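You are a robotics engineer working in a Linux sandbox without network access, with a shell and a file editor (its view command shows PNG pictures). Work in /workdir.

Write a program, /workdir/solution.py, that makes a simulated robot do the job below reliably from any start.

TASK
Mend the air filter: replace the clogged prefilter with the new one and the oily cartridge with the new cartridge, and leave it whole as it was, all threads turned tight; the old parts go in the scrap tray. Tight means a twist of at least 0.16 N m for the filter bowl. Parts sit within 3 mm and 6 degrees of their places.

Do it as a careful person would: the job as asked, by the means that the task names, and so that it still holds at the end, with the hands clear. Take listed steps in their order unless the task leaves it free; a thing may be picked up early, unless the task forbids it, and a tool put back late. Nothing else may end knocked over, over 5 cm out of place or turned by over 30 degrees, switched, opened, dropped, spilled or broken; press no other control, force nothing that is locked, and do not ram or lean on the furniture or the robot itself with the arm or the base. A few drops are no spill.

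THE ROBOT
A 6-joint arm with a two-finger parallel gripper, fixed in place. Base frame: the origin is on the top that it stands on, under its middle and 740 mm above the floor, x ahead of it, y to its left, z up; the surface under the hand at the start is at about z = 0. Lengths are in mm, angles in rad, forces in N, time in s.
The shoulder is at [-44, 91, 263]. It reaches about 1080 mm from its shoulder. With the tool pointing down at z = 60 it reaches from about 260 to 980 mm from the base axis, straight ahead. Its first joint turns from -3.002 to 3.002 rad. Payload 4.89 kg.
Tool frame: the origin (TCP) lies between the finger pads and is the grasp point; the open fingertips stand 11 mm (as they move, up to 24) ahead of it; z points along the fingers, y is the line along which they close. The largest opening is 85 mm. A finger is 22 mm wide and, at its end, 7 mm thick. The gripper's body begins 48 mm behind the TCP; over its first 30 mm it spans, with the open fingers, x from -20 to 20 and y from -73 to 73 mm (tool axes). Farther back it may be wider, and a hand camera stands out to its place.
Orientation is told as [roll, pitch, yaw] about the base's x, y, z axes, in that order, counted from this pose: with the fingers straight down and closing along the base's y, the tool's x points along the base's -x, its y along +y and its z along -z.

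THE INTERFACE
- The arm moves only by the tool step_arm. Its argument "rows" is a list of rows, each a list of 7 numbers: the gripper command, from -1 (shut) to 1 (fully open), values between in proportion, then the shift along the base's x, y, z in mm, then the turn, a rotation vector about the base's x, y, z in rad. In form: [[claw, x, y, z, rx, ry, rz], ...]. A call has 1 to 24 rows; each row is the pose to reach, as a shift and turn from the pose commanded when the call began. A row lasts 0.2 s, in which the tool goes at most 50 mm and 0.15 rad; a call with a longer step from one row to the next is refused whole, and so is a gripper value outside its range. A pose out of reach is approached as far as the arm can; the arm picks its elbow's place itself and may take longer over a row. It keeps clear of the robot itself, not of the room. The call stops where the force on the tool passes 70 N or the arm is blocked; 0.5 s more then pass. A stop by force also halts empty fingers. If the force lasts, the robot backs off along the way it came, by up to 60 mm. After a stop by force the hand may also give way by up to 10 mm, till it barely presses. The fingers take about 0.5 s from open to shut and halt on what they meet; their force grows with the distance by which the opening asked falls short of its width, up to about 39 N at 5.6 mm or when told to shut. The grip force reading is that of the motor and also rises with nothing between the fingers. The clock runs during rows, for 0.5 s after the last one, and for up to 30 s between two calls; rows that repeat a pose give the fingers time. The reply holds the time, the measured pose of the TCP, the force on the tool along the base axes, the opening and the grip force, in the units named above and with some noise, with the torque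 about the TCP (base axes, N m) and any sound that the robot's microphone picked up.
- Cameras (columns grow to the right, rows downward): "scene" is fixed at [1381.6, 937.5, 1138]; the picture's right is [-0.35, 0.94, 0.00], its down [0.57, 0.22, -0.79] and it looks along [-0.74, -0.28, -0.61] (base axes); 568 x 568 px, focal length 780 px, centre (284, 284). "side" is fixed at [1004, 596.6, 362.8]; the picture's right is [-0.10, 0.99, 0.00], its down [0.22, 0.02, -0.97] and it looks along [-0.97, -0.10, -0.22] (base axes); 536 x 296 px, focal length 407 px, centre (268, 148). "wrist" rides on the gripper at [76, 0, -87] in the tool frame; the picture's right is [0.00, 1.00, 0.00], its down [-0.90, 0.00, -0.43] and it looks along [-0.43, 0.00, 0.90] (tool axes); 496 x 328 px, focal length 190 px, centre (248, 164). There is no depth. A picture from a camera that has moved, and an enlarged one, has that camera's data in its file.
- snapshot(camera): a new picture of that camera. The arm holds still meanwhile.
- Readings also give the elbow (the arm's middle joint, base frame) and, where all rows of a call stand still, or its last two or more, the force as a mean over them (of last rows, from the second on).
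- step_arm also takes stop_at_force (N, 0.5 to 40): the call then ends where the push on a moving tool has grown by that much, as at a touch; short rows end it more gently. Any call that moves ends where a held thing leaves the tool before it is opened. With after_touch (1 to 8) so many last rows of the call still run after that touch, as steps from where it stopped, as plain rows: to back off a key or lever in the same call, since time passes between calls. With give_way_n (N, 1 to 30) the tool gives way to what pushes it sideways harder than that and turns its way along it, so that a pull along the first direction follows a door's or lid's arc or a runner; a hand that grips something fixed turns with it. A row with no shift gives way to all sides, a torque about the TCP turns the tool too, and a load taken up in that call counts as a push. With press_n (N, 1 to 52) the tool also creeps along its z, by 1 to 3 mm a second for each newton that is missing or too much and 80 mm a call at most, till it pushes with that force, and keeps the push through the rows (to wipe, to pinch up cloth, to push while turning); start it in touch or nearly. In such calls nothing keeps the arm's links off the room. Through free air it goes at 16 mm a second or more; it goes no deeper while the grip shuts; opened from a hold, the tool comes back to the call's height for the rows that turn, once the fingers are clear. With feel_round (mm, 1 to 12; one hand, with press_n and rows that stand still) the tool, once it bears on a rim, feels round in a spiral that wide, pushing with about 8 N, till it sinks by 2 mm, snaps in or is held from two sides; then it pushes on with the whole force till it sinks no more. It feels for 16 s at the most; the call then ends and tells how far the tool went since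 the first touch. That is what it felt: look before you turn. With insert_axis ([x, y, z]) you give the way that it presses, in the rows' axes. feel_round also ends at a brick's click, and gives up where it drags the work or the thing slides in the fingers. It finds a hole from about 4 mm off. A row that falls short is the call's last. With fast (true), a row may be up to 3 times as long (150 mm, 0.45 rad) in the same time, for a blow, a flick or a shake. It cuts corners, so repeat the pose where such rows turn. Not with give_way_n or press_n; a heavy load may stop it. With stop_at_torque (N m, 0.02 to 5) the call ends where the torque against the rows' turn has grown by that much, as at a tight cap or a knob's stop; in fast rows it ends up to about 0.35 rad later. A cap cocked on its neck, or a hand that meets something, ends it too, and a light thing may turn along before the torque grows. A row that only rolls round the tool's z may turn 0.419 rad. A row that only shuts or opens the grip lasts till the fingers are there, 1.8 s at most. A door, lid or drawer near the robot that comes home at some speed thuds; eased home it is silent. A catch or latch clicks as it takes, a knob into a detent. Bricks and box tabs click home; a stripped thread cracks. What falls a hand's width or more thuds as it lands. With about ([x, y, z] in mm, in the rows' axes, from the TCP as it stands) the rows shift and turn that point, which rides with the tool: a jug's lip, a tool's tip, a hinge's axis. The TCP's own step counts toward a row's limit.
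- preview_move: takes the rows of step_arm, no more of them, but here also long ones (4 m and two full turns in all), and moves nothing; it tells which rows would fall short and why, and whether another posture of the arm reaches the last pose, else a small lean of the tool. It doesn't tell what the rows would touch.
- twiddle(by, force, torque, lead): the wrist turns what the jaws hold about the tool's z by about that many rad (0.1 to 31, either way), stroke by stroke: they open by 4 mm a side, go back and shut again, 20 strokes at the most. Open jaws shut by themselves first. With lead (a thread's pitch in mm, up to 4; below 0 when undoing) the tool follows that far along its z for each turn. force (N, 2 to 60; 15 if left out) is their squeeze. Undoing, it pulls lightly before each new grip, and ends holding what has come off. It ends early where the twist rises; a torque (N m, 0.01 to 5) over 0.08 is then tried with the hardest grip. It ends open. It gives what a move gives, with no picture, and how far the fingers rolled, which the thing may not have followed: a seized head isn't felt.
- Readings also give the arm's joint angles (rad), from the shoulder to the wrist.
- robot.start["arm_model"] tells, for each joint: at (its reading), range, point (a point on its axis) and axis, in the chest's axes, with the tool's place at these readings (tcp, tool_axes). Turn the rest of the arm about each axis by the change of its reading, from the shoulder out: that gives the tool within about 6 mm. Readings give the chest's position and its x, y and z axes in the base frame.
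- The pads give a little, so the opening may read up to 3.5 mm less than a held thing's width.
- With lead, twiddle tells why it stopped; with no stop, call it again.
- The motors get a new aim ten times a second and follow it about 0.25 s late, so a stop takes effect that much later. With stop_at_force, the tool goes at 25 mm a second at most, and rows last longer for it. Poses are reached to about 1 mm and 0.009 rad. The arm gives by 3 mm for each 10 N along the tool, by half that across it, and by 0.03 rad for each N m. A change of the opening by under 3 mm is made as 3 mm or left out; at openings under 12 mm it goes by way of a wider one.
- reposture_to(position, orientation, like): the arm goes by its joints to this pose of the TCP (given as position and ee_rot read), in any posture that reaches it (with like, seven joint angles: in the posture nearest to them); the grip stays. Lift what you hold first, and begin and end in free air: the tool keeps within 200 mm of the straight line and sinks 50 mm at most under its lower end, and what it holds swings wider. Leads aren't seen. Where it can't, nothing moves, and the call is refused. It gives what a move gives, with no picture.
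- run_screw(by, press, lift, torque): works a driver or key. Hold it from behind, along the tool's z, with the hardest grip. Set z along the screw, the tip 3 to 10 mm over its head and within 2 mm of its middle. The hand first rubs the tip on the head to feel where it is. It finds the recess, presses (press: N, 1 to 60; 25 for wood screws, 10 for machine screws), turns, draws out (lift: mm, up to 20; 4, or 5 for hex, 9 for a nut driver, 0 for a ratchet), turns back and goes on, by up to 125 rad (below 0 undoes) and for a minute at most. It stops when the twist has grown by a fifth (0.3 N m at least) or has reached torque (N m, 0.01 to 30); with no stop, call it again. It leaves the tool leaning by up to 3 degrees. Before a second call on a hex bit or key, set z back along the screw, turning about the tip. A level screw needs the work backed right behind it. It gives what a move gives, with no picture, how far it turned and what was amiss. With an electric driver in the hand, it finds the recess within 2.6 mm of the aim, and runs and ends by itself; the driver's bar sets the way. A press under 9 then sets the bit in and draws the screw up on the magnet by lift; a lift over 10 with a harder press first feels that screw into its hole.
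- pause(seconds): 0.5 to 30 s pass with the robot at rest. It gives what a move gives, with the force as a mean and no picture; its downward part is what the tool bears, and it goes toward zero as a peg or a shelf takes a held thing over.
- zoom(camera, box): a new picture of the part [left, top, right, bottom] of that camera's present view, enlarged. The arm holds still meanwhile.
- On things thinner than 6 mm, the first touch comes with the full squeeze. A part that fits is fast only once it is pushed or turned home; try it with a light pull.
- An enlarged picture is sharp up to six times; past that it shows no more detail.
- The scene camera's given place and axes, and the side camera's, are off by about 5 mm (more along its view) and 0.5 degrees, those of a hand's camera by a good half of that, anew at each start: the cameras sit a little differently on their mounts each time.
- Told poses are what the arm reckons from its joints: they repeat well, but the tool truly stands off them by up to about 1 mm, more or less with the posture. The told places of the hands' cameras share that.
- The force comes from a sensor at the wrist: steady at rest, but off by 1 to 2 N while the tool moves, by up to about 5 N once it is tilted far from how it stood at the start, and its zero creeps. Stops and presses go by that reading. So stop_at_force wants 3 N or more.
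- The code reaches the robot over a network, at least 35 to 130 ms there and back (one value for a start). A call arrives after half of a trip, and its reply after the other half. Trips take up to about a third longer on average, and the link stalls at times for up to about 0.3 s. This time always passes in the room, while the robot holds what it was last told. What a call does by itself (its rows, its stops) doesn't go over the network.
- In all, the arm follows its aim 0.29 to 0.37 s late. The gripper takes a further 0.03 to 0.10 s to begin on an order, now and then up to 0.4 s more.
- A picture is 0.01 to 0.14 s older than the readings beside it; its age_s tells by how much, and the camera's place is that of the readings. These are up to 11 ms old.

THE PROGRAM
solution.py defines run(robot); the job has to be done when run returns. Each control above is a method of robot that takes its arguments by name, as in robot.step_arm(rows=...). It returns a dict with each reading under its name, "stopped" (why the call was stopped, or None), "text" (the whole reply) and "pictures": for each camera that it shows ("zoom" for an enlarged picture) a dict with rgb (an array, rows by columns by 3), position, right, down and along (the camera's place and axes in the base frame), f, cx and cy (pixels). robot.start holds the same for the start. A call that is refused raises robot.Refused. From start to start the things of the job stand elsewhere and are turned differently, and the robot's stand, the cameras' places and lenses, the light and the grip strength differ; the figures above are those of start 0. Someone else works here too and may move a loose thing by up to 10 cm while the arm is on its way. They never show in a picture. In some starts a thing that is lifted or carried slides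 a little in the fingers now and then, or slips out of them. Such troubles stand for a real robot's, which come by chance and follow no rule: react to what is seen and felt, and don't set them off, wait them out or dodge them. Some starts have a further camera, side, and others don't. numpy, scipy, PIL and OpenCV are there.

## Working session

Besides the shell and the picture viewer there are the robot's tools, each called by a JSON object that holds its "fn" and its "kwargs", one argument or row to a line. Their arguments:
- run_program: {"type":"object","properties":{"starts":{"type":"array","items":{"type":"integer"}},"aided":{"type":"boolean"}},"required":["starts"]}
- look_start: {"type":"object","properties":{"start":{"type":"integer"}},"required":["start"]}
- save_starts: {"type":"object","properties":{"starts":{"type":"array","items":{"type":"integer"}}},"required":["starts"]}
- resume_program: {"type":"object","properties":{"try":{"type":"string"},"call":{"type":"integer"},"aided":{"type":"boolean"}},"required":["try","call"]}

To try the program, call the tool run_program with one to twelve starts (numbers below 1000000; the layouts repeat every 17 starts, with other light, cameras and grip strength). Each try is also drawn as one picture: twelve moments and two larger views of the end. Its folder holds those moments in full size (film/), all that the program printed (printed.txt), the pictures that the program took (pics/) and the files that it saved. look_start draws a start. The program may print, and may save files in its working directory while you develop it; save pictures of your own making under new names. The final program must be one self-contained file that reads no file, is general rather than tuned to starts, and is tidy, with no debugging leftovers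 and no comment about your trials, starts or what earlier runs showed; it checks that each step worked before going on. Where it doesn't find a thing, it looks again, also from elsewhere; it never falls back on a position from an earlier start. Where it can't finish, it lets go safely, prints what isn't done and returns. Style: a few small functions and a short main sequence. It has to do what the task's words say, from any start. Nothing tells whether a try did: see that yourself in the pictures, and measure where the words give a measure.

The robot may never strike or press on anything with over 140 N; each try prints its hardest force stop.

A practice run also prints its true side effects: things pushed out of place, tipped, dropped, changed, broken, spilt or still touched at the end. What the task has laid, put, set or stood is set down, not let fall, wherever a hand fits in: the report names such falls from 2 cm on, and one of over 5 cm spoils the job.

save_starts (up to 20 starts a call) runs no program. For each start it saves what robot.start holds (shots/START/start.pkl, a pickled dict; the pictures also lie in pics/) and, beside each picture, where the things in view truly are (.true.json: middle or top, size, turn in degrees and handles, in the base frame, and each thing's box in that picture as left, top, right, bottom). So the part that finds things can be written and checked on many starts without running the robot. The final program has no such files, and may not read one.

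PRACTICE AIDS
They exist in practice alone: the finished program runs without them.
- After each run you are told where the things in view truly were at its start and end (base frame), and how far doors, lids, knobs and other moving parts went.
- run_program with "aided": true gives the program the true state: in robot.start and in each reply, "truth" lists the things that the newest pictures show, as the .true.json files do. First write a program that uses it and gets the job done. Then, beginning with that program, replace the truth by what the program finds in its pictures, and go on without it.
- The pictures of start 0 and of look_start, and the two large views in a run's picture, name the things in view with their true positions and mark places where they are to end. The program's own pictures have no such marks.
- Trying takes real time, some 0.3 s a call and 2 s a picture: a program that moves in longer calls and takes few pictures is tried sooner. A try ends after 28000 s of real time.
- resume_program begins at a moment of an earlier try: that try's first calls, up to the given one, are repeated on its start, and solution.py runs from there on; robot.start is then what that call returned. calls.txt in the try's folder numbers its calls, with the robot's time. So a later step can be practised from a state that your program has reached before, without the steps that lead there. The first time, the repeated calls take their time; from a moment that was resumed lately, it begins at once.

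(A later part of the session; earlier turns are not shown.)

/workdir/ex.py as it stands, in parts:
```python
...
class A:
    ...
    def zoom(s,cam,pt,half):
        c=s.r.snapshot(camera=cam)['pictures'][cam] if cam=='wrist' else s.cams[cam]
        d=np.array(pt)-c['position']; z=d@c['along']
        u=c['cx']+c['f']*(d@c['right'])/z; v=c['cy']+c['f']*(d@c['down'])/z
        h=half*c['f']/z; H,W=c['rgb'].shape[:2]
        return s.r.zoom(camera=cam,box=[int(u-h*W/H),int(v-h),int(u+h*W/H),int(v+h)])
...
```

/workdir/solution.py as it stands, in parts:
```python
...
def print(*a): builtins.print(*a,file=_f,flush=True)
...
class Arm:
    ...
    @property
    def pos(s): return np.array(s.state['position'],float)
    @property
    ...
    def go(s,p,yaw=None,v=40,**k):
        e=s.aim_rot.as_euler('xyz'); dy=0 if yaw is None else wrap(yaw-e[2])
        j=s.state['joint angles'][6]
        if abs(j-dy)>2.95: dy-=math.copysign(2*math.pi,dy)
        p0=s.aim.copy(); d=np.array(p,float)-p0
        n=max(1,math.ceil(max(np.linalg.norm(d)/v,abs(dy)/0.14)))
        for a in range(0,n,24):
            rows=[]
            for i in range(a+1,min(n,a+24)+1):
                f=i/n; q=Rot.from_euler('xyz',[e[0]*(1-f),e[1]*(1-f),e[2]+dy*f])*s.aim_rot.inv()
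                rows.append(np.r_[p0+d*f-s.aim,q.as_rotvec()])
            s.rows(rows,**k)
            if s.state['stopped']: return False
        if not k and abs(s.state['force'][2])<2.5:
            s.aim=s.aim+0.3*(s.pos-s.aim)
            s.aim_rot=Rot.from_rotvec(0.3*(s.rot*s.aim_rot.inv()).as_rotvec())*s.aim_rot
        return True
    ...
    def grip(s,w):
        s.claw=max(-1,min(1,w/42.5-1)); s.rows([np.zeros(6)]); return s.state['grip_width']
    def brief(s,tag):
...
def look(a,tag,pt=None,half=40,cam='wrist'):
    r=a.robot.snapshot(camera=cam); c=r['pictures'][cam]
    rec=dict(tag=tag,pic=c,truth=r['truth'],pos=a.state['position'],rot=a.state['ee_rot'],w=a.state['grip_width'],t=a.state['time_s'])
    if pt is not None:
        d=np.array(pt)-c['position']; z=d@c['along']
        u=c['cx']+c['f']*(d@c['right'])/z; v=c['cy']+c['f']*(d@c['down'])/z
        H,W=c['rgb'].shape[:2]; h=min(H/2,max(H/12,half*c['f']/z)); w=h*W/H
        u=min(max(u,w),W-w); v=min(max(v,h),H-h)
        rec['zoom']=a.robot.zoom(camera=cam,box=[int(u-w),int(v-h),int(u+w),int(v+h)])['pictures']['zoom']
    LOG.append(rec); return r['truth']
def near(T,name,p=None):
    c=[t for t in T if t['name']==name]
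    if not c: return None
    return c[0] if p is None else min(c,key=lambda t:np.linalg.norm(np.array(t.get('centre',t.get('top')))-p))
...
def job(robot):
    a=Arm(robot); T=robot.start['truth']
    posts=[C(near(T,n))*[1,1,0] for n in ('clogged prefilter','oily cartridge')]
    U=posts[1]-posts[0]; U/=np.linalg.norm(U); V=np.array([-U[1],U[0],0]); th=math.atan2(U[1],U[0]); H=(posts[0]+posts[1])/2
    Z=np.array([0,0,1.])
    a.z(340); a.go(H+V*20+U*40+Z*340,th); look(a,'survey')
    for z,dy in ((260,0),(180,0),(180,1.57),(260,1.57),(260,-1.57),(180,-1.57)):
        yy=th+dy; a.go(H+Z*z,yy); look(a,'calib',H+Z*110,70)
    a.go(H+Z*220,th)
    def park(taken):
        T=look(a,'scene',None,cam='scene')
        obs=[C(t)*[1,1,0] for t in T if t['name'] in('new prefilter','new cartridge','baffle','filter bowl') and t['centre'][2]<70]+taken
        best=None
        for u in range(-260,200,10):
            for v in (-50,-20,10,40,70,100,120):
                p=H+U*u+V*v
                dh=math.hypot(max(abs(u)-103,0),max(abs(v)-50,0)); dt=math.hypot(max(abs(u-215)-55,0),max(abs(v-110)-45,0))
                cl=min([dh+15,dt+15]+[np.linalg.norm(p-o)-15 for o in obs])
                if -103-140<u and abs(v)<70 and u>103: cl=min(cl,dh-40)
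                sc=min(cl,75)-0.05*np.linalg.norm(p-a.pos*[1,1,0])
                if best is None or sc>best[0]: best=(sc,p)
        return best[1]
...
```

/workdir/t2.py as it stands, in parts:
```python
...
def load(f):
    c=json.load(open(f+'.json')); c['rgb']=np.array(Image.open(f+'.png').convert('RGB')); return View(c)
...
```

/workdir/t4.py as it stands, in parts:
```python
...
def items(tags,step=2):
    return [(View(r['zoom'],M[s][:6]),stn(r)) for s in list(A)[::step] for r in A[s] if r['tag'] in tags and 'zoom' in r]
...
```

View /tmp/a.png

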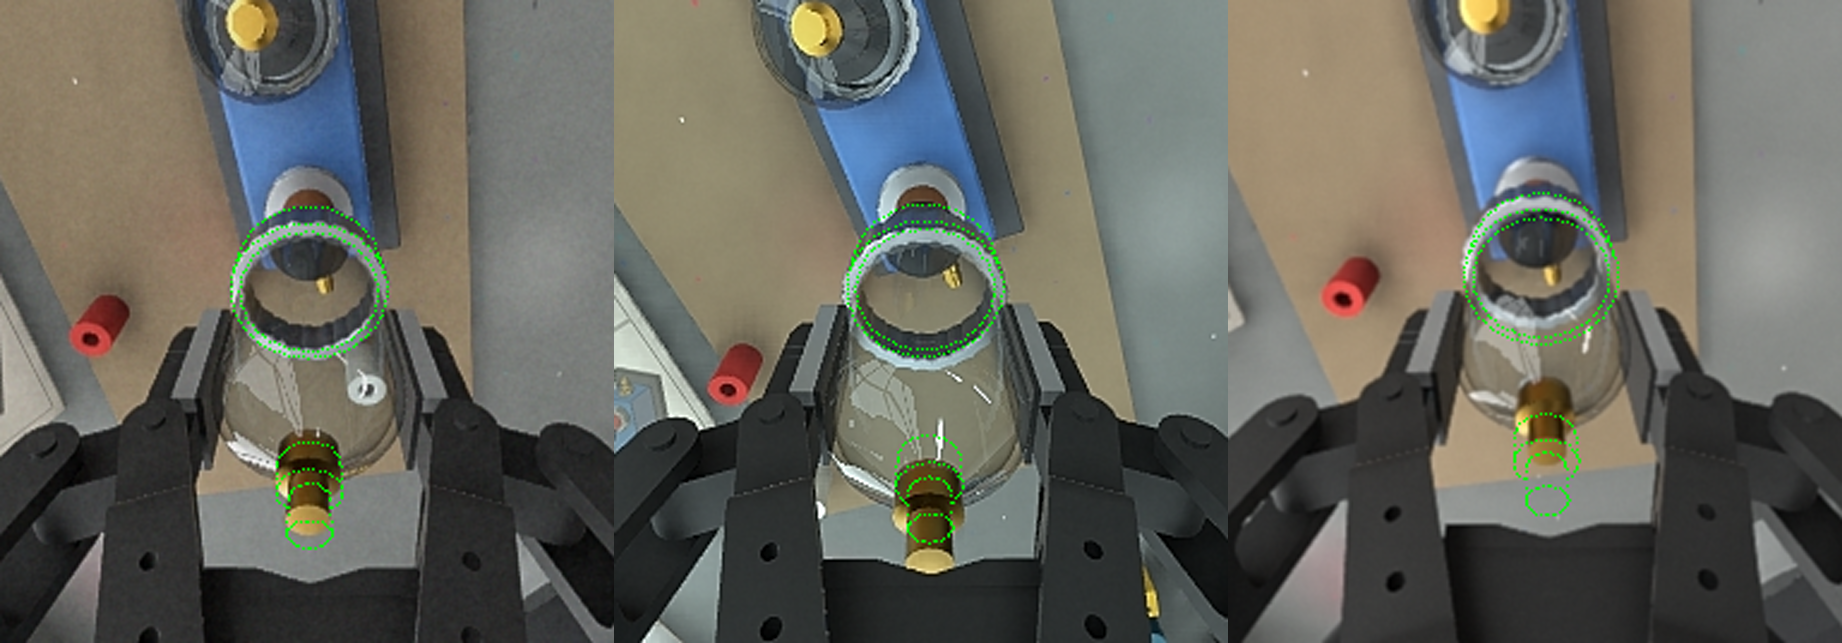

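```bash
cd /workdir
cat > sol.py <<'E'
"""Mend the air filter.

At each of its two posts the bowl, the baffle and the old element are taken off, the old
element goes in the scrap tray, and the post is rebuilt with the new element.
Lengths are in mm, angles in rad, forces in N, twists in N m.
"""
import math
from dataclasses import dataclass

import cv2
import numpy as np
from scipy.optimize import least_squares
from scipy.spatial.transform import Rotation

UP = np.array([0.0, 0.0, 1.0])
FLAT = np.array([1.0, 1.0, 0.0])

BOARD_Z, TRAY_FLOOR_Z, TRAY_RIM_Z, BLOCK_Z = 6, 10, 34, 56
CLEAR_Z = 165           # what is carried at this height passes over the bowls
SURVEY_Z = 340
FINGERTIPS = 24         # how far they stand ahead of the grasp point
WRIST_LIMIT = 2.85
POST_SPACING = 84
THREAD_PITCH = 2
TIGHT = 0.33
SEEN = 0.3              # least outline score of a thing that is really there
CELL = 2                # size of a map cell
TRIES = 6

# Shapes are stacks of cylinders: (radius, bottom, top).
BOSS = [(21, 56, 65)]
POST = [(4.9, 65, 106.4), (3.75, 108, 108)]
DRAIN = [(6.4, 80.6, 86.8), (3.9, 87.9, 95)]
RING = [(26.4, 14.2, 14.2), (22.6, 14.2, 14.2)]
BAFFLE = [(17.1, 0, 2), (10.35, 2, 13)]
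ELEMENT = [(13, 0, 34), (6.3, 34, 34)]

# Colours are log ratios to the board's: (darkest, lightest, red/green, green/blue, tolerance).
BOARD_RGB = np.array([145.0, 128.0, 101.0])
TAN = (-0.5, 0.3, 0.0, 0.0, 0.11)
GREY = (-0.3, 0.25, -0.15, -0.2, 0.11)
BLUE = (-0.9, 0.2, -0.43, -0.53, 0.2)
TRAY_RED = (-0.7, 0.3, 0.7, -0.11, 0.2)
RED = (-0.9, 0.1, 0.84, -0.12, 0.22)
WHITE = (0.25, 1.0, -0.12, -0.14, 0.11)
BROWN = (-0.9, -0.1, 0.3, 0.19, 0.15)
BLACK = (-1.4, -0.5, -0.03, -0.16, 0.13)
SLATE = (-1.2, -0.35, -0.13, -0.2, 0.11)
BRASS = (-0.8, 0.6, 0.1, 0.55, 0.25)


class Setback(Exception):
    """A step did not work out and has to be tried again."""


@dataclass(eq=False)
class Part:
    name: str
    shape: list
    colour: tuple
    patch: tuple                # radius and height of the patch that shows the colour
    radius: float
    height: float
    seat: float                 # height of its foot when it is home on the post
    grip: float                 # height of the grasp point over its foot
    width: float                # between the fingers
    place: np.ndarray = None    # of its foot; None while that is not known
    on_post: bool = False


@dataclass(eq=False)
class Station:
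    post: np.ndarray
    yaw: float                  # keeps the hand's camera on the side away from the other post
    bowl: Part
    baffle: Part
    old: Part
    new: Part


def make_station(post, other_post, old, new):
    def element(name, colour):
        return Part(name, ELEMENT, colour, (13, 25), 13, 34, seat=65, grip=33, width=26)

    bowl = Part("bowl", DRAIN + RING, BRASS, (6, 88), 27, 95, seat=56, grip=58, width=46.5)
    baffle = Part("baffle", BAFFLE, SLATE, (15, 6), 17, 15, seat=99, grip=28, width=20.7)
    station = Station(post, bearing(other_post - post), bowl, baffle, element(*old), element(*new))
    station.bowl.on_post = station.baffle.on_post = station.old.on_post = True
    return station


# ---------------------------------------------------------------- geometry

def wrap(angle):
    return (angle + math.pi) % (2 * math.pi) - math.pi


def bearing(vector):
    return math.atan2(vector[1], vector[0])


def heading(angle):
    return np.array([math.cos(angle), math.sin(angle), 0.0])


def apart(a, b):
    """Distance in plan."""
    return np.linalg.norm((a - b)[..., :2], axis=-1)


def grid(centre, half, step):
    """A level square of points round the centre."""
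    line = np.arange(-half, half + step / 2, step)
    x, y = np.meshgrid(line, line)
    return centre + np.stack([x, y, 0 * x], axis=-1)


def ring_mean(image, inner, outer):
    """The mean of the image over a ring round each cell; radii in cells."""
    distance = apart(grid(0 * UP, math.ceil(outer), 1), 0 * UP)
    ring = ((distance >= inner) & (distance <= outer)).astype(np.float32)
    return cv2.filter2D(image.astype(np.float32), -1, ring / ring.sum(), borderType=cv2.BORDER_CONSTANT)


def patch_at(mask, weight):
    """The connected patch of the mask that gathers the most weight."""
    count, labels = cv2.connectedComponents(mask.astype(np.uint8))
    sums = np.bincount(labels.ravel(), (weight * mask).ravel(), count)
    return mask & (labels == sums.argmax())


def rectangle(points):
    """Centre, long axis and sides of the smallest rectangle round the points."""
    centre, sides, degrees = cv2.minAreaRect(points[:, :2].astype(np.float32))
    angle = math.radians(degrees + 90 * (sides[0] < sides[1]))
    return np.array([*centre, 0.0]), heading(angle), sorted(sides, reverse=True)


def raised(shape, by):
    return [(radius, bottom + by, top + by) for radius, bottom, top in shape]


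# ---------------------------------------------------------------- pictures

class View:
    """A picture with its camera; mount corrects the camera's told place and axes."""

    def __init__(self, picture, mount, board_rgb):
        self.rgb = picture["rgb"].astype(np.float32)
        self.focal = picture["f"]
        self.middle = np.array([picture["cx"], picture["cy"]]) - 0.5
        self.told_eye = np.array(picture["position"], float)
        self.told_axes = np.array([picture[key] for key in ("right", "down", "along")], float)
        self.board_rgb = board_rgb
        self.slopes = {}
        self.set_mount(mount)

    def set_mount(self, mount):
        self.eye = self.told_eye + mount[:3] @ self.told_axes
        self.axes = Rotation.from_rotvec(mount[3:]).as_matrix() @ self.told_axes

    def project(self, points):
        local = (points - self.eye) @ self.axes.T
        return self.middle + self.focal * local[..., :2] / np.maximum(local[..., 2:], 1.0)

    def point_at(self, pixel, z):
        ray = (pixel - self.middle) / self.focal @ self.axes[:2] + self.axes[2]
        return self.eye + ray * (z - self.eye[2]) / ray[2]

    def sample(self, image, points):
        at = self.project(points).astype(np.float32)
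        return cv2.remap(image, at[..., 0], at[..., 1], cv2.INTER_LINEAR)

    def shows(self, colour, points):
        """Which points of a 2-D array have this colour."""
        darkest, lightest, red, yellow, tolerance = colour
        tone = np.log((self.sample(self.rgb, points) + 8) / (self.board_rgb + 8))
        light = tone.mean(axis=-1)
        off = np.hypot(tone[..., 0] - tone[..., 1] - red, tone[..., 1] - tone[..., 2] - yellow)
        return (darkest < light) & (light < lightest) & (off < tolerance)

    def edges(self, points, normals, blur):
        """How clearly (0 to 1) an edge with the given normal runs through each point."""
        if blur not in self.slopes:
            soft = cv2.GaussianBlur(self.rgb, (0, 0), blur)
            self.slopes[blur] = [cv2.Sobel(soft, -1, i, 1 - i) * blur * 0.31 for i in (1, 0)]
        gx, gy = (self.sample(slope, points) for slope in self.slopes[blur])
        across = np.linalg.norm(gx * normals[:, :1] + gy * normals[:, 1:], axis=-1)
        along = np.linalg.norm(gx * normals[:, 1:] - gy * normals[:, :1], axis=-1)
        step = np.maximum(across - 0.7 * along, 0)
        return step / (step + 30)


def contours(shape, eye):
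    """Points and tangents of the rims and flanks of an upright shape at the origin."""
    points, tangents = [], []
    distance = math.hypot(*eye[:2])
    for radius, bottom, top in shape:
        round_it = np.linspace(0, 2 * math.pi, int(24 + 2.5 * radius), endpoint=False)
        for z in {bottom, top}:
            points += [radius * heading(a) + z * UP for a in round_it]
            tangents += [heading(a + math.pi / 2) for a in round_it]
        if distance > radius and top > bottom:
            count = int((top - bottom) * distance / math.hypot(distance, eye[2] - top) / 1.5) + 1
            for side in (-1, 1):
                flank = radius * heading(bearing(eye) + side * math.acos(radius / distance))
                points += [flank + z * UP for z in np.linspace(bottom, top, count + 2)[1:-1]]
                tangents += [UP] * count
    return np.array(points), np.array(tangents)


def hidden(shape, points, eye):
    """Which points the shape itself hides from the eye."""
    rays = eye - points
    nearest = -(points * rays * FLAT).sum(axis=1) / (rays * rays * FLAT).sum(axis=1)
    covered = np.zeros(len(points), bool)
    for radius, bottom, top in shape:
        if top > bottom:
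            ends = (np.array([[bottom + 0.05], [top - 0.05]]) - points[:, 2]) / rays[:, 2]
            enter, leave = np.sort(np.clip(ends, 0, 1), axis=0)
            closest = points + np.clip(nearest, enter, leave)[:, None] * rays
            covered |= (leave > enter) & (apart(closest, 0 * UP) < radius - 0.05)
    return covered


def outline(shape, view, foot, axis):
    """The visible outline of a shape: points in space and their normals in the picture."""
    side = np.cross(axis, UP) if abs(axis[2]) < 0.9 else np.cross([0, 1, 0], axis)
    side = side / np.linalg.norm(side)
    frame = np.array([side, np.cross(axis, side), axis])
    eye = frame @ (view.eye - foot)
    points, tangents = contours(shape, eye)
    visible = ~hidden(shape, points, eye)
    points, tangents = points[visible] @ frame + foot, tangents[visible] @ frame
    runs = view.project(points + 0.1 * tangents) - view.project(points)
    runs /= np.linalg.norm(runs, axis=1, keepdims=True) + 1e-9
    return points, runs[:, ::-1] * [1, -1]


def fit(shape, view, foot, reach, axis=UP):
    """Slide the shape at its height until its outline lies on edges; give its foot and score."""
    scale = view.focal / np.linalg.norm(view.eye - foot - axis * shape[0][2])
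    for half, step in ((reach, 0.7), (1.2, 0.2), (0.25, 0.05)):
        shifts = grid(0 * UP, half, step).reshape(-1, 1, 3)
        points, normals = outline(shape, view, foot, axis)
        blur = round(max(1.2, 0.7 * step * scale), 1)
        scores = view.edges(points + shifts, normals, blur).mean(axis=1)
        foot = foot + shifts[scores.argmax(), 0]
    return foot, scores.max()


def spot_head(view):
    """The middle of a blue block with board all round it, or None."""
    step = 5
    points = grid(0 * UP, 1000, step)
    blue = ring_mean(view.shows(BLUE, points + 40 * UP), 0, 70 / step)
    tan = ring_mean(view.shows(TAN[:4] + (0.15,), points + BOARD_Z * UP), 90 / step, 140 / step)
    score = blue * tan
    return points[score > 0.8 * score.max()].mean(axis=0) if score.max() > 0.06 else None


def fit_mount(views, posts):
    """Find the camera's mount and the posts' places that agree best with the bowls' drains."""
    def unpack(values):
        return values[:6], np.c_[values[6:].reshape(2, 2), np.zeros(2)]

    def misfit(values):
        mount, places = unpack(values)
        for view in views:
            view.set_mount(mount)
        errors = [(view.point_at(pixel, height) - places[i])[:2] for view, i, pixel in sightings]
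        return np.concatenate(errors + [0.05 * mount[:3], 30 * mount[3:]])

    height = BLOCK_Z + 88
    values = np.r_[np.zeros(6), posts[:, :2].ravel()]
    for reach in (11, 3):
        sightings = [(view, i, view.project(fit(DRAIN, view, post + BLOCK_Z * UP, reach)[0] + 88 * UP))
                     for view in views for i, post in enumerate(unpack(values)[1])]
        values = least_squares(misfit, values, loss="cauchy", f_scale=0.5, x_scale="jac").x
        error = np.abs(misfit(values)[:-6]).mean()
    return (*unpack(values), error)


# ---------------------------------------------------------------- the arm

class Arm:
    """Moves the hand. A pose is x, y, z, roll, pitch, yaw; aim is the one last commanded."""

    def __init__(self, robot):
        self.robot, self.state = robot, robot.start
        self.aim = np.r_[self.state["position"], self.state["ee_rot"]]
        self.claw = 1.0
        self.held = None

    @property
    def position(self):
        return np.array(self.state["position"], float)

    @property
    def pose(self):
        return np.r_[self.position, self.aim[3:] + wrap(self.state["ee_rot"] - self.aim[3:])]

    @property
    def rotation(self):
        return Rotation.from_euler("xyz", self.state["ee_rot"])

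    @property
    def wrist(self):
        return self.state["joint angles"][-1]

    @property
    def lift(self):
        """The upward force on the hand."""
        return self.state["force"][2]

    def step(self, poses, **options):
        """One call through these poses; tells whether it ran to its end."""
        back = Rotation.from_euler("xyz", self.aim[3:]).inv()
        rows = [np.r_[self.claw, pose[:3] - self.aim[:3],
                      (Rotation.from_euler("xyz", pose[3:]) * back).as_rotvec()].tolist() for pose in poses]
        self.state = self.robot.step_arm(rows=rows, **options)
        stopped = self.state["stopped"]
        self.aim = self.pose if stopped and not options else poses[-1].copy()
        if options and (stopped or "press_n" in options):
            self.aim[2] = self.position[2]
        if self.held and self.state["grip_width"] < self.held.width - 6:
            part, self.held = self.held, None
            part.place, part.on_post = None, False
            raise Setback(f"the {part.name} slipped out of the fingers")
        return not stopped

    def move(self, way, speed=40, **options):
        """Change the pose by so much, at most speed a row; tells whether the hand got there."""
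        way = np.array(way, float)
        count = math.ceil(max(np.linalg.norm(way[:3]) / speed, np.linalg.norm(way[3:]) / 0.14, 1))
        poses = self.aim + np.outer(np.r_[1:count + 1, count] / count, way)
        return all(self.step(poses[first:first + 20], **options) for first in range(0, count + 1, 20))

    def wrist_for(self, point, yaw):
        """The last joint's angle with the hand over that point."""
        return wrap(self.wrist + bearing(point) - bearing(self.aim) - yaw + self.aim[5])

    def go(self, point, yaw=None, speed=40):
        """Move through free air, fingers down, as near to the yaw as the wrist allows."""
        turn = 0
        if yaw is not None:
            wrist = np.clip(self.wrist_for(point, yaw), -WRIST_LIMIT, WRIST_LIMIT)
            turn = self.wrist + wrap(bearing(point) - bearing(self.aim)) - wrist
        if not self.move(np.r_[point - self.aim[:3], -self.aim[3:5], turn], speed):
            raise Setback(f"the arm was stopped: {self.state['stopped']}")
        self.aim += 0.3 * (self.pose - self.aim)

    def to_height(self, z, speed=40):
        self.go(self.aim[:3] * FLAT + z * UP, speed=speed)

    def rise(self, z=0):
        """Go up until the fingers and their load are over everything on the board."""
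        z = max(z, CLEAR_Z + (self.held.grip if self.held else FINGERTIPS))
        if self.aim[2] < z - 2:
            self.to_height(z, speed=20)
        return z

    def travel(self, point, yaw=None, z=0):
        self.go(point * FLAT + self.rise(z) * UP, yaw)

    def touch(self, lowest, speed=2.5, force=4):
        """Lower the hand to that height; tells whether it met something on the way."""
        return not self.move([0, 0, lowest - self.aim[2], 0, 0, 0], speed, stop_at_force=force)

    def press(self, force, rows):
        self.step([self.aim] * rows, press_n=force)

    def open(self, width):
        self.held, self.claw = None, width / 42.5 - 1
        self.step([self.aim])

    def close_on(self, part):
        self.claw = -1.0
        self.step([self.aim])
        if abs(self.state["grip_width"] - part.width) > 4:
            self.open(part.width + 16)
            part.place = None
            raise Setback(f"the fingers missed the {part.name}")
        self.held = part

    def screw(self, angle):
        """Turn what is held along its thread; a positive angle undoes it."""
        if not self.move([0, 0, THREAD_PITCH * angle / (2 * math.pi), 0, 0, angle]):
            raise Setback("the bowl is jammed")

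    def rewind(self, wrist):
        """Turn the hand on the spot until its last joint has this angle."""
        if not self.move([0, 0, 0, 0, 0, self.wrist - wrist]):
            raise Setback("the hand cannot turn")


# ---------------------------------------------------------------- what is where

class Bench:
    """Looks at the work and keeps what is known about it."""

    def __init__(self, robot):
        self.robot, self.arm = robot, Arm(robot)
        self.mount, self.board_rgb = np.zeros(6), BOARD_RGB
        self.lens = self.view(robot.start["pictures"]["wrist"])
        self.lens_position, self.lens_rotation = self.arm.position, self.arm.rotation
        self.stations = []
        self.centre = self.along = None     # of the filter head
        self.cells = self.free = self.board = self.tray = None

    def view(self, picture):
        return View(picture, self.mount, self.board_rgb)

    def snapshot(self, camera="wrist"):
        return self.view(self.robot.snapshot(camera=camera)["pictures"][camera])

    def close_up(self, point, half):
        """An enlarged picture from the hand that shows half mm round the point."""
        in_hand = self.arm.rotation.inv().apply(point - self.arm.position)
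        point = self.lens_position + self.lens_rotation.apply(in_hand)
        size = np.array(self.lens.rgb.shape[1::-1])
        depth = (point - self.lens.eye) @ self.lens.axes[2]
        box = size * np.clip(half * self.lens.focal / depth / size[1], 1 / 12, 1 / 2)
        middle = np.clip(self.lens.project(point), box, size - box)
        corners = np.r_[middle - box, middle + box].astype(int).tolist()
        return self.view(self.robot.zoom(camera="wrist", box=corners)["pictures"]["zoom"])

    def sight(self, shape, foot, reach):
        """Look for a shape near that place; gives its foot, its score and the picture."""
        radii, bottoms, tops = np.array(shape).T
        low, high = bottoms.min(), tops.max()
        view = self.close_up(foot + (low + high) / 2 * UP, radii.max() + 0.3 * (high - low) + reach + 6)
        return (*fit(shape, view, foot, reach), view)

    def guesses_at_head(self):
        """Places where the head seems to be, from the fixed cameras first and then from the hand."""
        cameras = [name for name in ("scene", "side", "wrist") if name in self.robot.start["pictures"]]
        start = self.arm.position
        for swing in (0, 0.5, -0.5, 1.0, -1.0):
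            if swing:
                self.arm.travel(Rotation.from_rotvec(swing * UP).apply(start), z=SURVEY_Z)
            for camera in cameras:
                guess = spot_head(self.snapshot(camera))
                if guess is not None:
                    yield guess

    def look_down_on(self, point, yaw):
        """A picture with the hand's camera high above the point."""
        self.arm.travel(point + 76 * heading(yaw), yaw, SURVEY_Z)
        return self.snapshot()

    def measure_block(self, guess):
        """Set the head's middle and long axis from its blue block; tells whether it is there."""
        view = self.look_down_on(guess, self.arm.aim[5])
        points = grid(guess * FLAT + BLOCK_Z * UP, 150, CELL)
        blue = view.shows(BLUE, points)
        blue &= patch_at(ring_mean(blue, 0, 16 / CELL) > 0.15, 1 / (50 + apart(points, guess)))
        if blue.sum() * CELL ** 2 < 1500:
            return False
        self.centre, self.along, (length, width) = rectangle(points[blue])
        return 120 < length < 175 and 40 < width < 85

    def find_head(self):
        """Find the head, calibrate the hand's camera on it and tell its two posts apart."""
        for guess in self.guesses_at_head():
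            if not self.measure_block(guess):
                continue
            views = []
            for z, turn in ((260, -1.57), (190, -1.57), (190, 0), (260, 0), (260, 1.57), (190, 1.57)):
                facing = min((0, math.pi), key=lambda a: abs(self.arm.wrist_for(self.centre, bearing(self.along) + a)))
                self.arm.travel(self.centre, bearing(self.along) + facing + turn, z)
                views.append(self.close_up(self.centre + 115 * UP, 70))
            posts = self.centre + np.outer([-0.5, 0.5], POST_SPACING * self.along)
            mount, posts, error = fit_mount(views, posts)
            if error < 0.5 and abs(apart(*posts) - POST_SPACING) < 2:
                break
        else:
            raise Setback("the filter head was not found")
        self.mount, self.centre = mount, posts.mean(axis=0)
        around = grid(self.centre + BOARD_Z * UP, 130, 10)
        high = self.look_down_on(self.centre, self.arm.aim[5])
        self.board_rgb = np.median(high.sample(high.rgb, around)[high.shows(TAN[:4] + (0.15,), around)], axis=0)
        brown = [sum(view.shows(BROWN, grid(post + 80 * UP, 14, 1)).sum() for view in views) for post in posts]
        first, second = posts[np.argsort(brown)[::-1]]
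        self.stations = [make_station(first, second, ("clogged prefilter", BROWN), ("new prefilter", WHITE)),
                         make_station(second, first, ("oily cartridge", BLACK), ("new cartridge", RED))]

    def overviews(self):
        """Pictures of the whole board from ever more places."""
        for shift in (0, -170, 170):
            for turn in (1.57, -1.57):
                yield self.look_down_on(self.centre + shift * self.along, bearing(self.along) + turn)

    def survey(self):
        """Map the board, the free room on it and the scrap tray."""
        self.cells = grid(self.centre, 500, CELL)
        near_head = apart(self.cells, self.centre) < 130
        bare = np.zeros(near_head.shape, bool)
        self.tray = None
        for count, view in enumerate(self.overviews()):
            bare |= ring_mean(view.shows(TAN, self.cells + BOARD_Z * UP), 0, 2) > 0.5
            red = patch_at(view.shows(TRAY_RED, self.cells + TRAY_RIM_Z * UP), 1.0)
            if self.tray is None and red.sum() * CELL ** 2 > 8000:
                self.tray = rectangle(self.cells[red])
            if count and self.tray is not None:
                break
        else:
            raise Setback("the scrap tray was not found")
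        self.free = patch_at(bare, near_head)
        self.board = rectangle(self.cells[self.free])

    @staticmethod
    def outside(box, points):
        """How far the points lie outside a rectangle; below 0 inside it."""
        centre, along, (length, width) = box
        offset = (points - centre) * FLAT
        return np.maximum(np.abs(offset @ along) - length / 2, np.abs(offset @ np.cross(UP, along)) - width / 2)

    def floor_at(self, point):
        if self.outside(self.tray, point) < 0:
            return TRAY_FLOOR_Z
        return BOARD_Z if self.outside(self.board, point) < 0 else 0

    def parts(self):
        return [part for s in self.stations for part in (s.bowl, s.baffle, s.old, s.new)]

    def room(self, points, but):
        """The level distance from each point to the nearest thing that stands as high."""
        z = points[..., 2]
        gaps = [np.where(z < top + 8, self.outside(box, points), np.inf) for box, top in (
            ((self.centre, self.along, (170, 100)), 14), ((self.centre, self.along, (206, 56)), BLOCK_Z),
            (self.tray, TRAY_RIM_Z))]
        pillars = [(s.post, 27, s.bowl.seat + s.bowl.height if s.bowl.on_post else 114) for s in self.stations]
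        pillars += [(p.place, p.radius, p.place[2] + p.height) for p in self.parts()
                    if p is not but and p.place is not None and not p.on_post]
        gaps += [np.where(z < top + 8, apart(points, place) - radius, np.inf) for place, radius, top in pillars]
        gaps.append(20 + 0.5 * z - self.outside(self.board, points))    # things stand round the board
        return np.min(gaps, axis=0)

    def best_yaw(self, part, foot):
        """The yaw that leaves the fingers, knuckles and camera most room round a standing part."""
        half = part.width / 2 + 10
        hand = np.array([(x, side * y, z) for side in (-1, 1) for x, y, z in (
            (-11, half + 10, -FINGERTIPS), (11, half + 10, -FINGERTIPS), (0, half + 20, 15), (0, half + 32, 32),
            (-50, 20, 65), (-95, 20, 65))])

        def merit(yaw):
            points = foot + part.grip * UP + Rotation.from_rotvec(yaw * UP).apply(hand)
            wrist = abs(self.arm.wrist_for(foot, yaw))
            return min(self.room(points, part).min(), 25) - wrist - 100 * (wrist > WRIST_LIMIT)

        return max(np.arange(0, 2 * math.pi, 0.2), key=merit)

    def free_spot(self, part, near):
        """A place on the board with room all round, not far from near."""
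        bare = cv2.distanceTransform(self.free.astype(np.uint8), cv2.DIST_L2, 5) * CELL
        cells = self.cells + BOARD_Z * UP
        merit = np.minimum(np.minimum(bare + 10, self.room(cells, part)), 65) - 0.06 * apart(cells, near)
        return cells.reshape(-1, 3)[np.where(bare > part.radius + 5, merit, -np.inf).argmax()]

    def candidates(self, view, part):
        """Places where a patch of the part's colour has bare ground round it, the best first."""
        radius, height = part.patch
        points = self.cells + (BOARD_Z + height) * UP
        ground = view.shows(TAN, points) | view.shows(GREY, points)
        score = (ring_mean(view.shows(part.colour, points), 0, radius / CELL)
                 * ring_mean(ground, (radius + 8) / CELL, (radius + 20) / CELL)
                 * np.exp(-np.maximum(self.outside(self.board, points), 0) / 150))
        score[self.outside((self.centre, self.along, (170, 60)), points) < 0] = 0
        for _ in range(4):
            if score.max() > 0.12:
                point = self.cells.reshape(-1, 3)[score.argmax()]
                score[apart(points, point) < 25] = 0
                yield point + self.floor_at(point) * UP

    def sight_part(self, part, foot, reach):
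        """The part's foot if it stands near that place, else None."""
        foot, score, view = self.sight(part.shape, foot, reach)
        radius, height = part.patch
        colour = view.shows(part.colour, grid(foot + height * UP, 0.7 * radius, 1)).mean()
        return foot if score > SEEN and colour > 0.3 else None

    def search(self, part):
        """Find a loose part anywhere round the head."""
        for view in self.overviews():
            for guess in self.candidates(view, part):
                part.place = self.sight_part(part, guess, 8)
                if part.place is not None:
                    return
        raise Setback(f"the {part.name} was not found")

    def sight_post(self, station):
        """Go over a post and measure its place by what is on it."""
        if station.bowl.on_post:
            shape = raised(DRAIN + RING, station.bowl.seat)
        else:
            shape = BOSS + sum((raised(p.shape, p.seat) for p in (station.old, station.new, station.baffle)
                                if p.on_post), []) + ([] if station.baffle.on_post else POST)
        for _ in range(2):
            self.arm.travel(station.post, station.yaw)
            post, score, _ = self.sight(shape, station.post, 8)
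            if score > SEEN:
                station.post = post
                return
            self.follow_head()
        raise Setback("the post does not look as it should")

    def follow_head(self):
        """Find the posts afresh after the head has shifted."""
        if self.measure_block(self.centre):
            for station in self.stations:
                inward = self.along * np.sign(self.along @ heading(station.yaw))
                station.post, station.yaw = self.centre - POST_SPACING / 2 * inward, bearing(inward)

    def sight_held(self, grasp):
        """The held part's foot in the hand's frame and its score, looking near grasp."""
        arm = self.arm
        foot, score, _ = self.sight(arm.held.shape, arm.position + arm.rotation.apply(grasp), 4)
        return arm.rotation.inv().apply(foot - arm.position), score


# ---------------------------------------------------------------- taking and setting down

def pull_test(arm, slack):
    """Lift a little; tells whether what is held comes along. If not, the hand goes back."""
    start = arm.aim[2]
    for _ in range(3):
        arm.move([0, 0, 1.5, 0, 0, 0])
        if slack - arm.lift > 4:
            arm.move([0, 0, start - arm.aim[2], 0, 0, 0])
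            return False
    return True


def unscrew(arm, bowl):
    for _ in range(TRIES):
        arm.open(bowl.width + 12)
        arm.rewind(WRIST_LIMIT)
        slack = arm.lift
        arm.close_on(bowl)
        arm.screw(arm.wrist + WRIST_LIMIT)
        if pull_test(arm, slack):
            return
    raise Setback("the bowl does not come off")


def pull_off(arm, part):
    """Draw a part up until it gives way, without lifting the head."""
    slack = arm.lift
    arm.close_on(part)
    start = arm.position[2]
    for _ in range(9):
        arm.move([0, 0, 2, 0, 0, 0], speed=1)
        if arm.position[2] > start + 5:
            break
    if slack - arm.lift > 4:
        arm.move([0, 0, start - arm.aim[2], 0, 0, 0], speed=2)
        raise Setback(f"the {part.name} does not come off")


def take_from_post(bench, station, part):
    arm = bench.arm
    arm.rise()
    arm.open(part.width + 20)
    bench.sight_post(station)
    arm.go(station.post + (part.seat + part.height + FINGERTIPS + 4) * UP)
    if arm.touch(part.seat + part.grip, speed=5, force=8):
        raise Setback(f"the fingers met something beside the {part.name}")
    try:
        (unscrew if part is station.bowl else pull_off)(arm, part)
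    except Setback:
        arm.open(part.width + 12)
        raise
    part.on_post = False


def take_from_bench(bench, part):
    """Grip a standing part; gives its foot in the hand's frame and how well it was seen there."""
    arm = bench.arm
    arm.rise()
    arm.open(part.width + 20)
    arm.travel(part.place, bench.best_yaw(part, part.place))
    for reach, z in ((12, part.height + FINGERTIPS + 12), (3, part.grip)):
        part.place = bench.sight_part(part, part.place, reach)
        if part.place is None:
            raise Setback(f"the {part.name} is not where it was")
        if z > part.grip:
            arm.go(part.place + z * UP)
            continue
        arm.go(part.place * FLAT + arm.aim[2] * UP)
        if arm.touch(part.place[2] + z, speed=5, force=8):
            part.place = None
            raise Setback(f"the fingers met something beside the {part.name}")
    arm.close_on(part)
    return bench.sight_held(arm.rotation.inv().apply(part.place - arm.position))


def fetch(bench, station, part):
    """Get the part into the hand, wherever it is."""
    if part.on_post:
        return take_from_post(bench, station, part)
    if part.place is None:
        bench.search(part)
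    return take_from_bench(bench, part)


def set_down(bench, spot, yaw):
    """Stand the held part at the spot, by touch, and draw the hand clear."""
    arm, part = bench.arm, bench.arm.held
    arm.go(spot + (part.grip + 22) * UP, yaw)
    if not arm.touch(spot[2] + part.grip - 14):
        raise Setback(f"found no floor under the {part.name}")
    arm.open(part.width + 16)
    part.place = spot
    arm.rise()


def park(bench, near):
    """Stand the held part on a bare piece of the board."""
    arm, part = bench.arm, bench.arm.held
    for _ in range(TRIES):
        spot = bench.free_spot(part, near)
        arm.travel(spot, bench.best_yaw(part, spot))
        if bench.snapshot().shows(TAN, grid(spot, part.radius, CELL)).mean() > 0.9:
            return set_down(bench, spot, None)
        bench.free[apart(bench.cells, spot) < part.radius] = False
    raise Setback(f"there is no room for the {part.name}")


# ---------------------------------------------------------------- the steps of the job

def put_aside(bench, station, part):
    if bench.arm.held is not part:
        fetch(bench, station, part)
    park(bench, station.post)


def scrap(bench, station, part):
    arm = bench.arm
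    if arm.held is not part:
        fetch(bench, station, part)
    centre, along, _ = bench.tray
    side = 1 if station is bench.stations[0] else -1
    spot = centre + side * 22 * along + TRAY_FLOOR_Z * UP
    arm.travel(spot, bearing(along))
    if bench.snapshot().shows(TRAY_RED, grid(spot, 18, CELL)).mean() < 0.9:
        bench.survey()
        raise Setback("the scrap tray is not where it was")
    set_down(bench, spot, None)


def slide_on(arm, element):
    home = element.seat + element.grip
    if not arm.touch(home - 5, force=5) or arm.position[2] > home + 25:
        raise Setback(f"the {element.name} missed the post")
    if arm.position[2] > home + 2:
        arm.press(15, rows=10)
        arm.press(2, rows=5)
    if abs(arm.position[2] - home) > 2.5:
        raise Setback(f"the {element.name} does not go home")


def snap_on(arm, baffle):
    home = baffle.seat + baffle.grip
    if not arm.touch(home - 3, speed=1.5) or arm.position[2] > home + 4.5:
        raise Setback("the baffle missed the post")
    for force in (30, 42):
        arm.press(force, rows=10)
        snapped = "snap" in str(arm.state.get("heard"))
        arm.press(2, rows=5)
        if snapped or arm.position[2] < home:
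            return
    raise Setback("the baffle does not snap on")


def screw_on(arm, bowl):
    arm.rewind(-WRIST_LIMIT)
    home, slack = bowl.seat + bowl.grip, arm.state["torque"][2]
    if not arm.touch(home, speed=1.5) or arm.position[2] > home + 8:
        raise Setback("the bowl missed its thread")
    bowl.on_post = True
    turned = twist = 0
    while twist < TIGHT and turned < 25:
        angle = 0.4 if twist < 0.06 else 0.05
        if arm.wrist + angle > WRIST_LIMIT:
            arm.open(bowl.width + 12)
            arm.rewind(-WRIST_LIMIT)
            slack = arm.state["torque"][2]
            arm.close_on(bowl)
        arm.screw(-angle)
        turned += angle
        twist = max(twist, arm.state["torque"][2] - slack)
    if twist < TIGHT or turned < 10:
        arm.open(bowl.width + 12)
        raise Setback("the bowl does not screw down")


def mount(bench, station, part):
    """Fetch a part, line it up with the post and fit it."""
    arm = bench.arm
    if arm.held is part or part.on_post:
        put_aside(bench, station, part)
    grasp, clarity = fetch(bench, station, part)
    bench.sight_post(station)
    now, score = bench.sight_held(grasp)
    if apart(now, grasp) > 0.8 or score < 0.5 * clarity:
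        raise Setback(f"the {part.name} has slid in the fingers")
    over = station.post - arm.rotation.apply(grasp) * FLAT
    arm.go(over + (118 + part.grip) * UP)
    if part is station.bowl:
        screw_on(arm, part)
    else:
        (snap_on if part is station.baffle else slide_on)(arm, part)
    arm.open(part.width + 14)
    part.on_post = True
    arm.rise()


def prepare(bench, station, part):
    bench.survey()
    bench.search(part)


def attempt(step, *arguments):
    """Run a step, and again after each setback, up to TRIES times."""
    for _ in range(TRIES - 1):
        try:
            return step(*arguments)
        except Setback as setback:
            print(f"Trying again: {setback}.")
    return step(*arguments)


def let_go(bench):
    """Stand whatever is held on the board and take the hand out of the way."""
    try:
        if bench.arm.held:
            park(bench, bench.centre)
        bench.arm.rise()
    except (Setback, bench.robot.Refused) as problem:
        print(f"The hand could not be cleared: {problem}.")


def run(robot):
    bench = Bench(robot)
    to_do = ["replace the prefilter", "replace the cartridge"]
    try:
        bench.find_head()
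        for station in bench.stations:
            for step, part in ((prepare, station.new), (put_aside, station.bowl), (put_aside, station.baffle),
                               (scrap, station.old), (mount, station.new), (mount, station.baffle),
                               (mount, station.bowl)):
                attempt(step, bench, station, part)
            to_do.pop(0)
        bench.arm.rise(SURVEY_Z)
    except (Setback, robot.Refused) as problem:
        let_go(bench)
        print(f"Stopped, because {problem}. Not done: {', '.join(to_do)}.")
E
cat > t7.py <<'E'
import sol; from sol import *; from data import *
np.set_printoptions(precision=2,suppress=True,linewidth=200)
import json
for s in range(17):
    S=pickle.load(open(f'shots/{s}/start.pkl','rb')); out=[]
    H=None
    for cam in S['pictures']:
        T=json.load(open(f'shots/{s}/pics/000_{cam}.true.json')); T=T if isinstance(T,list) else T.get('things',T)
        for t in T:
            if t['name']=='filter head': H=np.array(t['centre'])
            if t['name']=='clogged prefilter' and H is None: H=np.array(t['centre'])
    for cam,p in S['pictures'].items():
        g=spot_head(View(p,np.zeros(6),BOARD_RGB)); out.append((cam,None if g is None else (g-(H if H is not None else 0))[:2].round()))
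    print(s,out)
E
python3 t7.py
```

```text
0 [('scene', array([-11.,  23.])), ('wrist', array([-13.,   0.])), ('side', array([-6.,  6.]))]
1 [('scene', array([11., 24.])), ('wrist', array([-3., 26.])), ('side', array([20., 17.]))]
2 [('scene', array([27., 10.])), ('wrist', array([18., 12.])), ('side', array([ 12., -20.]))]
3 [('scene', array([ 5., 17.])), ('wrist', array([-12.,   8.])), ('side', array([32.,  9.]))]
4 [('scene', array([ 1., 25.])), ('wrist', array([-26.,  -4.])), ('side', array([31., 39.]))]
5 [('scene', array([15., 20.])), ('wrist', array([14., 16.])), ('side', array([33., 34.]))]
6 [('scene', array([ 12., -10.])), ('wrist', array([41.,  6.])), ('side', array([178., 300.]))]
7 [('scene', array([ 12., -23.])), ('wrist', array([ 24., -19.])), ('side', array([31.,  1.]))]
8 [('scene', array([ 5., 19.])), ('wrist', array([-22.,   8.])), ('side', array([-1., 16.]))]
9 [('scene', array([ 22., -50.])), ('wrist', array([ 11., -20.])), ('side', array([ 14., -73.]))]
10 [('scene', array([12., -7.])), ('wrist', array([31., -9.])), ('side', array([ 12., -11.]))]
11 [('scene', array([ 11., -28.])), ('wrist', array([ 20., -18.])), ('side', array([  5., -13.]))]
12 [('scene', array([-11.,  21.])), ('wrist', array([-21.,   5.])), ('side', array([12., 24.]))]
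13 [('scene', array([ 12., -10.])), ('wrist', array([ 45., -16.])), ('side', array([ 57., -20.]))]
14 [('scene', array([31., 46.])), ('wrist', array([12., 43.])), ('side', array([33., 50.]))]
15 [('scene', array([-4., 14.])), ('wrist', array([-11.,  12.])), ('side', array([12., 10.]))]
16 [('scene', array([ 3., 27.])), ('wrist', array([20., 39.])), ('side', array([ 3., 15.]))]
```

```bash
cd /workdir && python3 - <<'E'
s=open('sol.py').read()
def rep(a,b):
    global s
    assert s.count(a)==1,(s.count(a),a)
    s=s.replace(a,b)
rep('''            if not self.measure_block(guess):
                continue
            views = []
            for z, turn in ((260, -1.57), (190, -1.57), (190, 0), (260, 0), (260, 1.57), (190, 1.57)):
                facing = min((0, math.pi), key=lambda a: abs(self.arm.wrist_for(self.centre, bearing(self.along) + a)))
                self.arm.travel(self.centre, bearing(self.along) + facing + turn, z)
''','''            if not (self.measure_block(guess) and self.measure_block(self.centre)):
                continue
            yaw = min(bearing(self.along), bearing(-self.along), key=lambda a: abs(self.arm.wrist_for(self.centre, a)))
            views = []
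            for z, turn in ((260, -1.57), (190, -1.57), (190, 0), (260, 0), (260, 1.57), (190, 1.57)):
                self.arm.travel(self.centre, yaw + turn, z)
''')
rep("for swing in (0, 0.5, -0.5, 1.0, -1.0):","for swing in (0, 0.4, -0.4, 0.8, -0.8):")
rep("return 120 < length < 175 and 40 < width < 85","return 110 < length < 185 and 40 < width < 100")
rep('''        for shift in (0, -170, 170):
            for turn in (1.57, -1.57):
                yield self.look_down_on(self.centre + shift * self.along, bearing(self.along) + turn)
''','''        across = [bearing(self.along) + turn for turn in (1.57, -1.57)]
        for shift in (0, -170, 170):
            for yaw in sorted(across, key=lambda a: abs(wrap(a - self.arm.aim[5]))):
                yield self.look_down_on(self.centre + shift * self.along, yaw)
''')
rep('''    try:
        (unscrew if part is station.bowl else pull_off)(arm, part)
    except Setback:
        arm.open(part.width + 12)
        raise
''','''    (unscrew if part is station.bowl else pull_off)(arm, part)
''')
a=s.index("    for reach, z in ((12, part.height"); b=s.index("def fetch(")
s=s[:a]+'''    bench.confirm(part, reach=12)
    arm.go(part.place + (part.height + FINGERTIPS + 12) * UP)
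    bench.confirm(part, reach=3)
    foot, part.place = part.place, None
    arm.go(foot * FLAT + arm.aim[2] * UP)
    if arm.touch(foot[2] + part.grip, speed=5, force=8):
        raise Setback(f"the fingers met something beside the {part.name}")
    arm.close_on(part)
    grasp, clarity = bench.sight_held(arm.rotation.inv().apply(foot - arm.position))
    if clarity < SEEN or apart(grasp, 0 * UP) > 2.5:
        arm.open(part.width + 20)
        raise Setback(f"the {part.name} is not in the middle of the fingers")
    return grasp, clarity


'''+s[b:]
rep('''    def search(self, part):''','''    def confirm(self, part, reach):
        """Measure a loose part's place anew from where the hand is."""
        part.place = self.sight_part(part, part.place, reach)
        if part.place is None:
            raise Setback(f"the {part.name} is not where it was")

    def search(self, part):''')
rep('''            self.open(part.width + 16)
            part.place = None
''','''            self.open(part.width + 16)
''')
rep('''    arm.rewind(-WRIST_LIMIT)
    home, slack''','''    home, slack''')
rep('''    if twist < TIGHT or turned < 10:
        arm.open(bowl.width + 12)
''','''    if twist < TIGHT or turned < 10:
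''')
rep('''    over = station.post - arm.rotation.apply(grasp) * FLAT
    arm.go(over + (118 + part.grip) * UP)
''','''    if part is station.bowl:
        arm.rewind(-WRIST_LIMIT)
    arm.go(station.post - arm.rotation.apply(grasp) * FLAT + (118 + part.grip) * UP)
''')
rep('''def prepare(bench, station, part):
    bench.survey()
    bench.search(part)


def attempt(step, *arguments):
    """Run a step, and again after each setback, up to TRIES times."""
    for _ in range(TRIES - 1):
        try:
            return step(*arguments)
        except Setback as setback:
            print(f"Trying again: {setback}.")
    return step(*arguments)
''','''def look_round(bench):
    bench.survey()
    for station in bench.stations:
        if not station.new.on_post:
            bench.search(station.new)


def attempt(step, bench, *arguments):
    """Run a step, and again after each setback, up to TRIES times."""
    for tries_left in reversed(range(TRIES)):
        try:
            return step(bench, *arguments)
        except Setback as setback:
            held = bench.arm.held
            if held and held.on_post:
                bench.arm.open(held.width + 12)
            if not tries_left:
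                raise
            print(f"Trying again: {setback}.")
''')
rep('''            for step, part in ((prepare, station.new), (put_aside, station.bowl), (put_aside, station.baffle),
                               (scrap, station.old), (mount, station.new), (mount, station.baffle),
                               (mount, station.bowl)):
                attempt(step, bench, station, part)
''','''            attempt(look_round, bench)
            attempt(put_aside, bench, station, station.bowl)
            attempt(put_aside, bench, station, station.baffle)
            attempt(scrap, bench, station, station.old)
            for part in (station.new, station.baffle, station.bowl):
                attempt(mount, bench, station, part)
''')
rep('''def set_down(bench, spot, yaw):''','''def set_down(arm, spot):''')
rep('''    arm, part = bench.arm, bench.arm.held
    arm.go(spot + (part.grip + 22) * UP, yaw)''','''    part = arm.held
    arm.go(spot + (part.grip + 22) * UP)''')
s=s.replace("set_down(bench, spot, None)","set_down(arm, spot)")
open('sol.py','w').write(s)
E
cat > dev.py <<'E'
import sys,os,shutil,traceback,importlib.util,pickle,builtins
import numpy as np, cv2
spec=importlib.util.spec_from_file_location('sol','/workdir/sol.py'); sol=importlib.util.module_from_spec(spec); sys.modules['sol']=sol; spec.loader.exec_module(sol)
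np.set_printoptions(precision=2,suppress=True,linewidth=200)
F=open('out.txt','w')
def log(*a): builtins.print(*a,file=F,flush=True)
def stack(n=2): 
    fs=[f.name for f in traceback.extract_stack() if f.filename.endswith('sol.py') and f.name not in('step','move','<genexpr>','attempt','run')]
    return '>'.join(fs)
ST=dict(n=0,truth=[],pics=[],t=0)
class Proxy:
    def __init__(s,r): s.r=r; s.start=r.start; s.Refused=r.Refused
    def __getattr__(s,name):
        def call(**k):
            o=getattr(s.r,name)(**k); ST['n']+=1
            if 'truth' in o and name!='step_arm': ST['truth']=o['truth']
            if name=='step_arm':
                ST['t']=o['time_s']
                log(ST['n'],'M',stack(),len(k['rows']),{a:b for a,b in k.items() if a!='rows'} or '','t',o['time_s'],o['position'],o['ee_rot'],'F',o['force'],'T',o['torque'][2],'w',o['grip_width'],'j',o['joint angles'][-1],('STOP '+o['stopped'][:70]) if o['stopped'] else '',o.get('heard',''))
            else:
                p=list(o['pictures'].values())[0]; ST['pics'].append(dict(n=ST['n'],tag=stack(),pic=p,truth=o.get('truth')))
                if name=='snapshot': log(ST['n'],'P',stack())
            return o
        return call
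def wrapfit():
    old=sol.Bench.sight
    def sight(self,shape,foot,reach,*a,**k):
        f,sc,v=r=old(self,shape,foot,reach,*a,**k)
        ST['pics'][-1].update(shape=shape,guess=foot,foot=f,score=sc,mount=self.mount,board=self.board_rgb,args=(a,k))
        near=[t for t in ST['truth'] if 'centre' in t]
        t=min(near,key=lambda t:np.linalg.norm((np.array(t['centre'])-f)[:2])) if near else None
        log(ST['n'],'S',stack(),'foot',f,'moved',(f-foot)[:2],'score %.2f'%sc,t and (t['name'],(f-np.array(t['centre']))[:2],t['tilt']))
        return r
    sol.Bench.sight=sight
    for name in ('fit_mount','rectangle','spot_head'):
        def mk(name,o):
            def w(*a):
                r=o(*a); log('  ',name,r); return r
            return w
        setattr(sol,name,mk(name,getattr(sol,name)))
    def pr(*a):
        builtins.print(ST['n'],*a); log(ST['n'],'SAY',*a)
    sol.print=pr
def run(robot):
    wrapfit()
    try: sol.run(Proxy(robot))
    finally:
        builtins.print('calls',ST['n'],'t',ST['t'])
        pickle.dump(ST['pics'],open('log.pkl','wb'))
E
cp dev.py solution.py; python3 -c "import sol"; df -h /workdir | tail -1; du -sh runs
```

```text
/dev/vda        252G  2.8G   79G   4% /
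1.4G	runs
```

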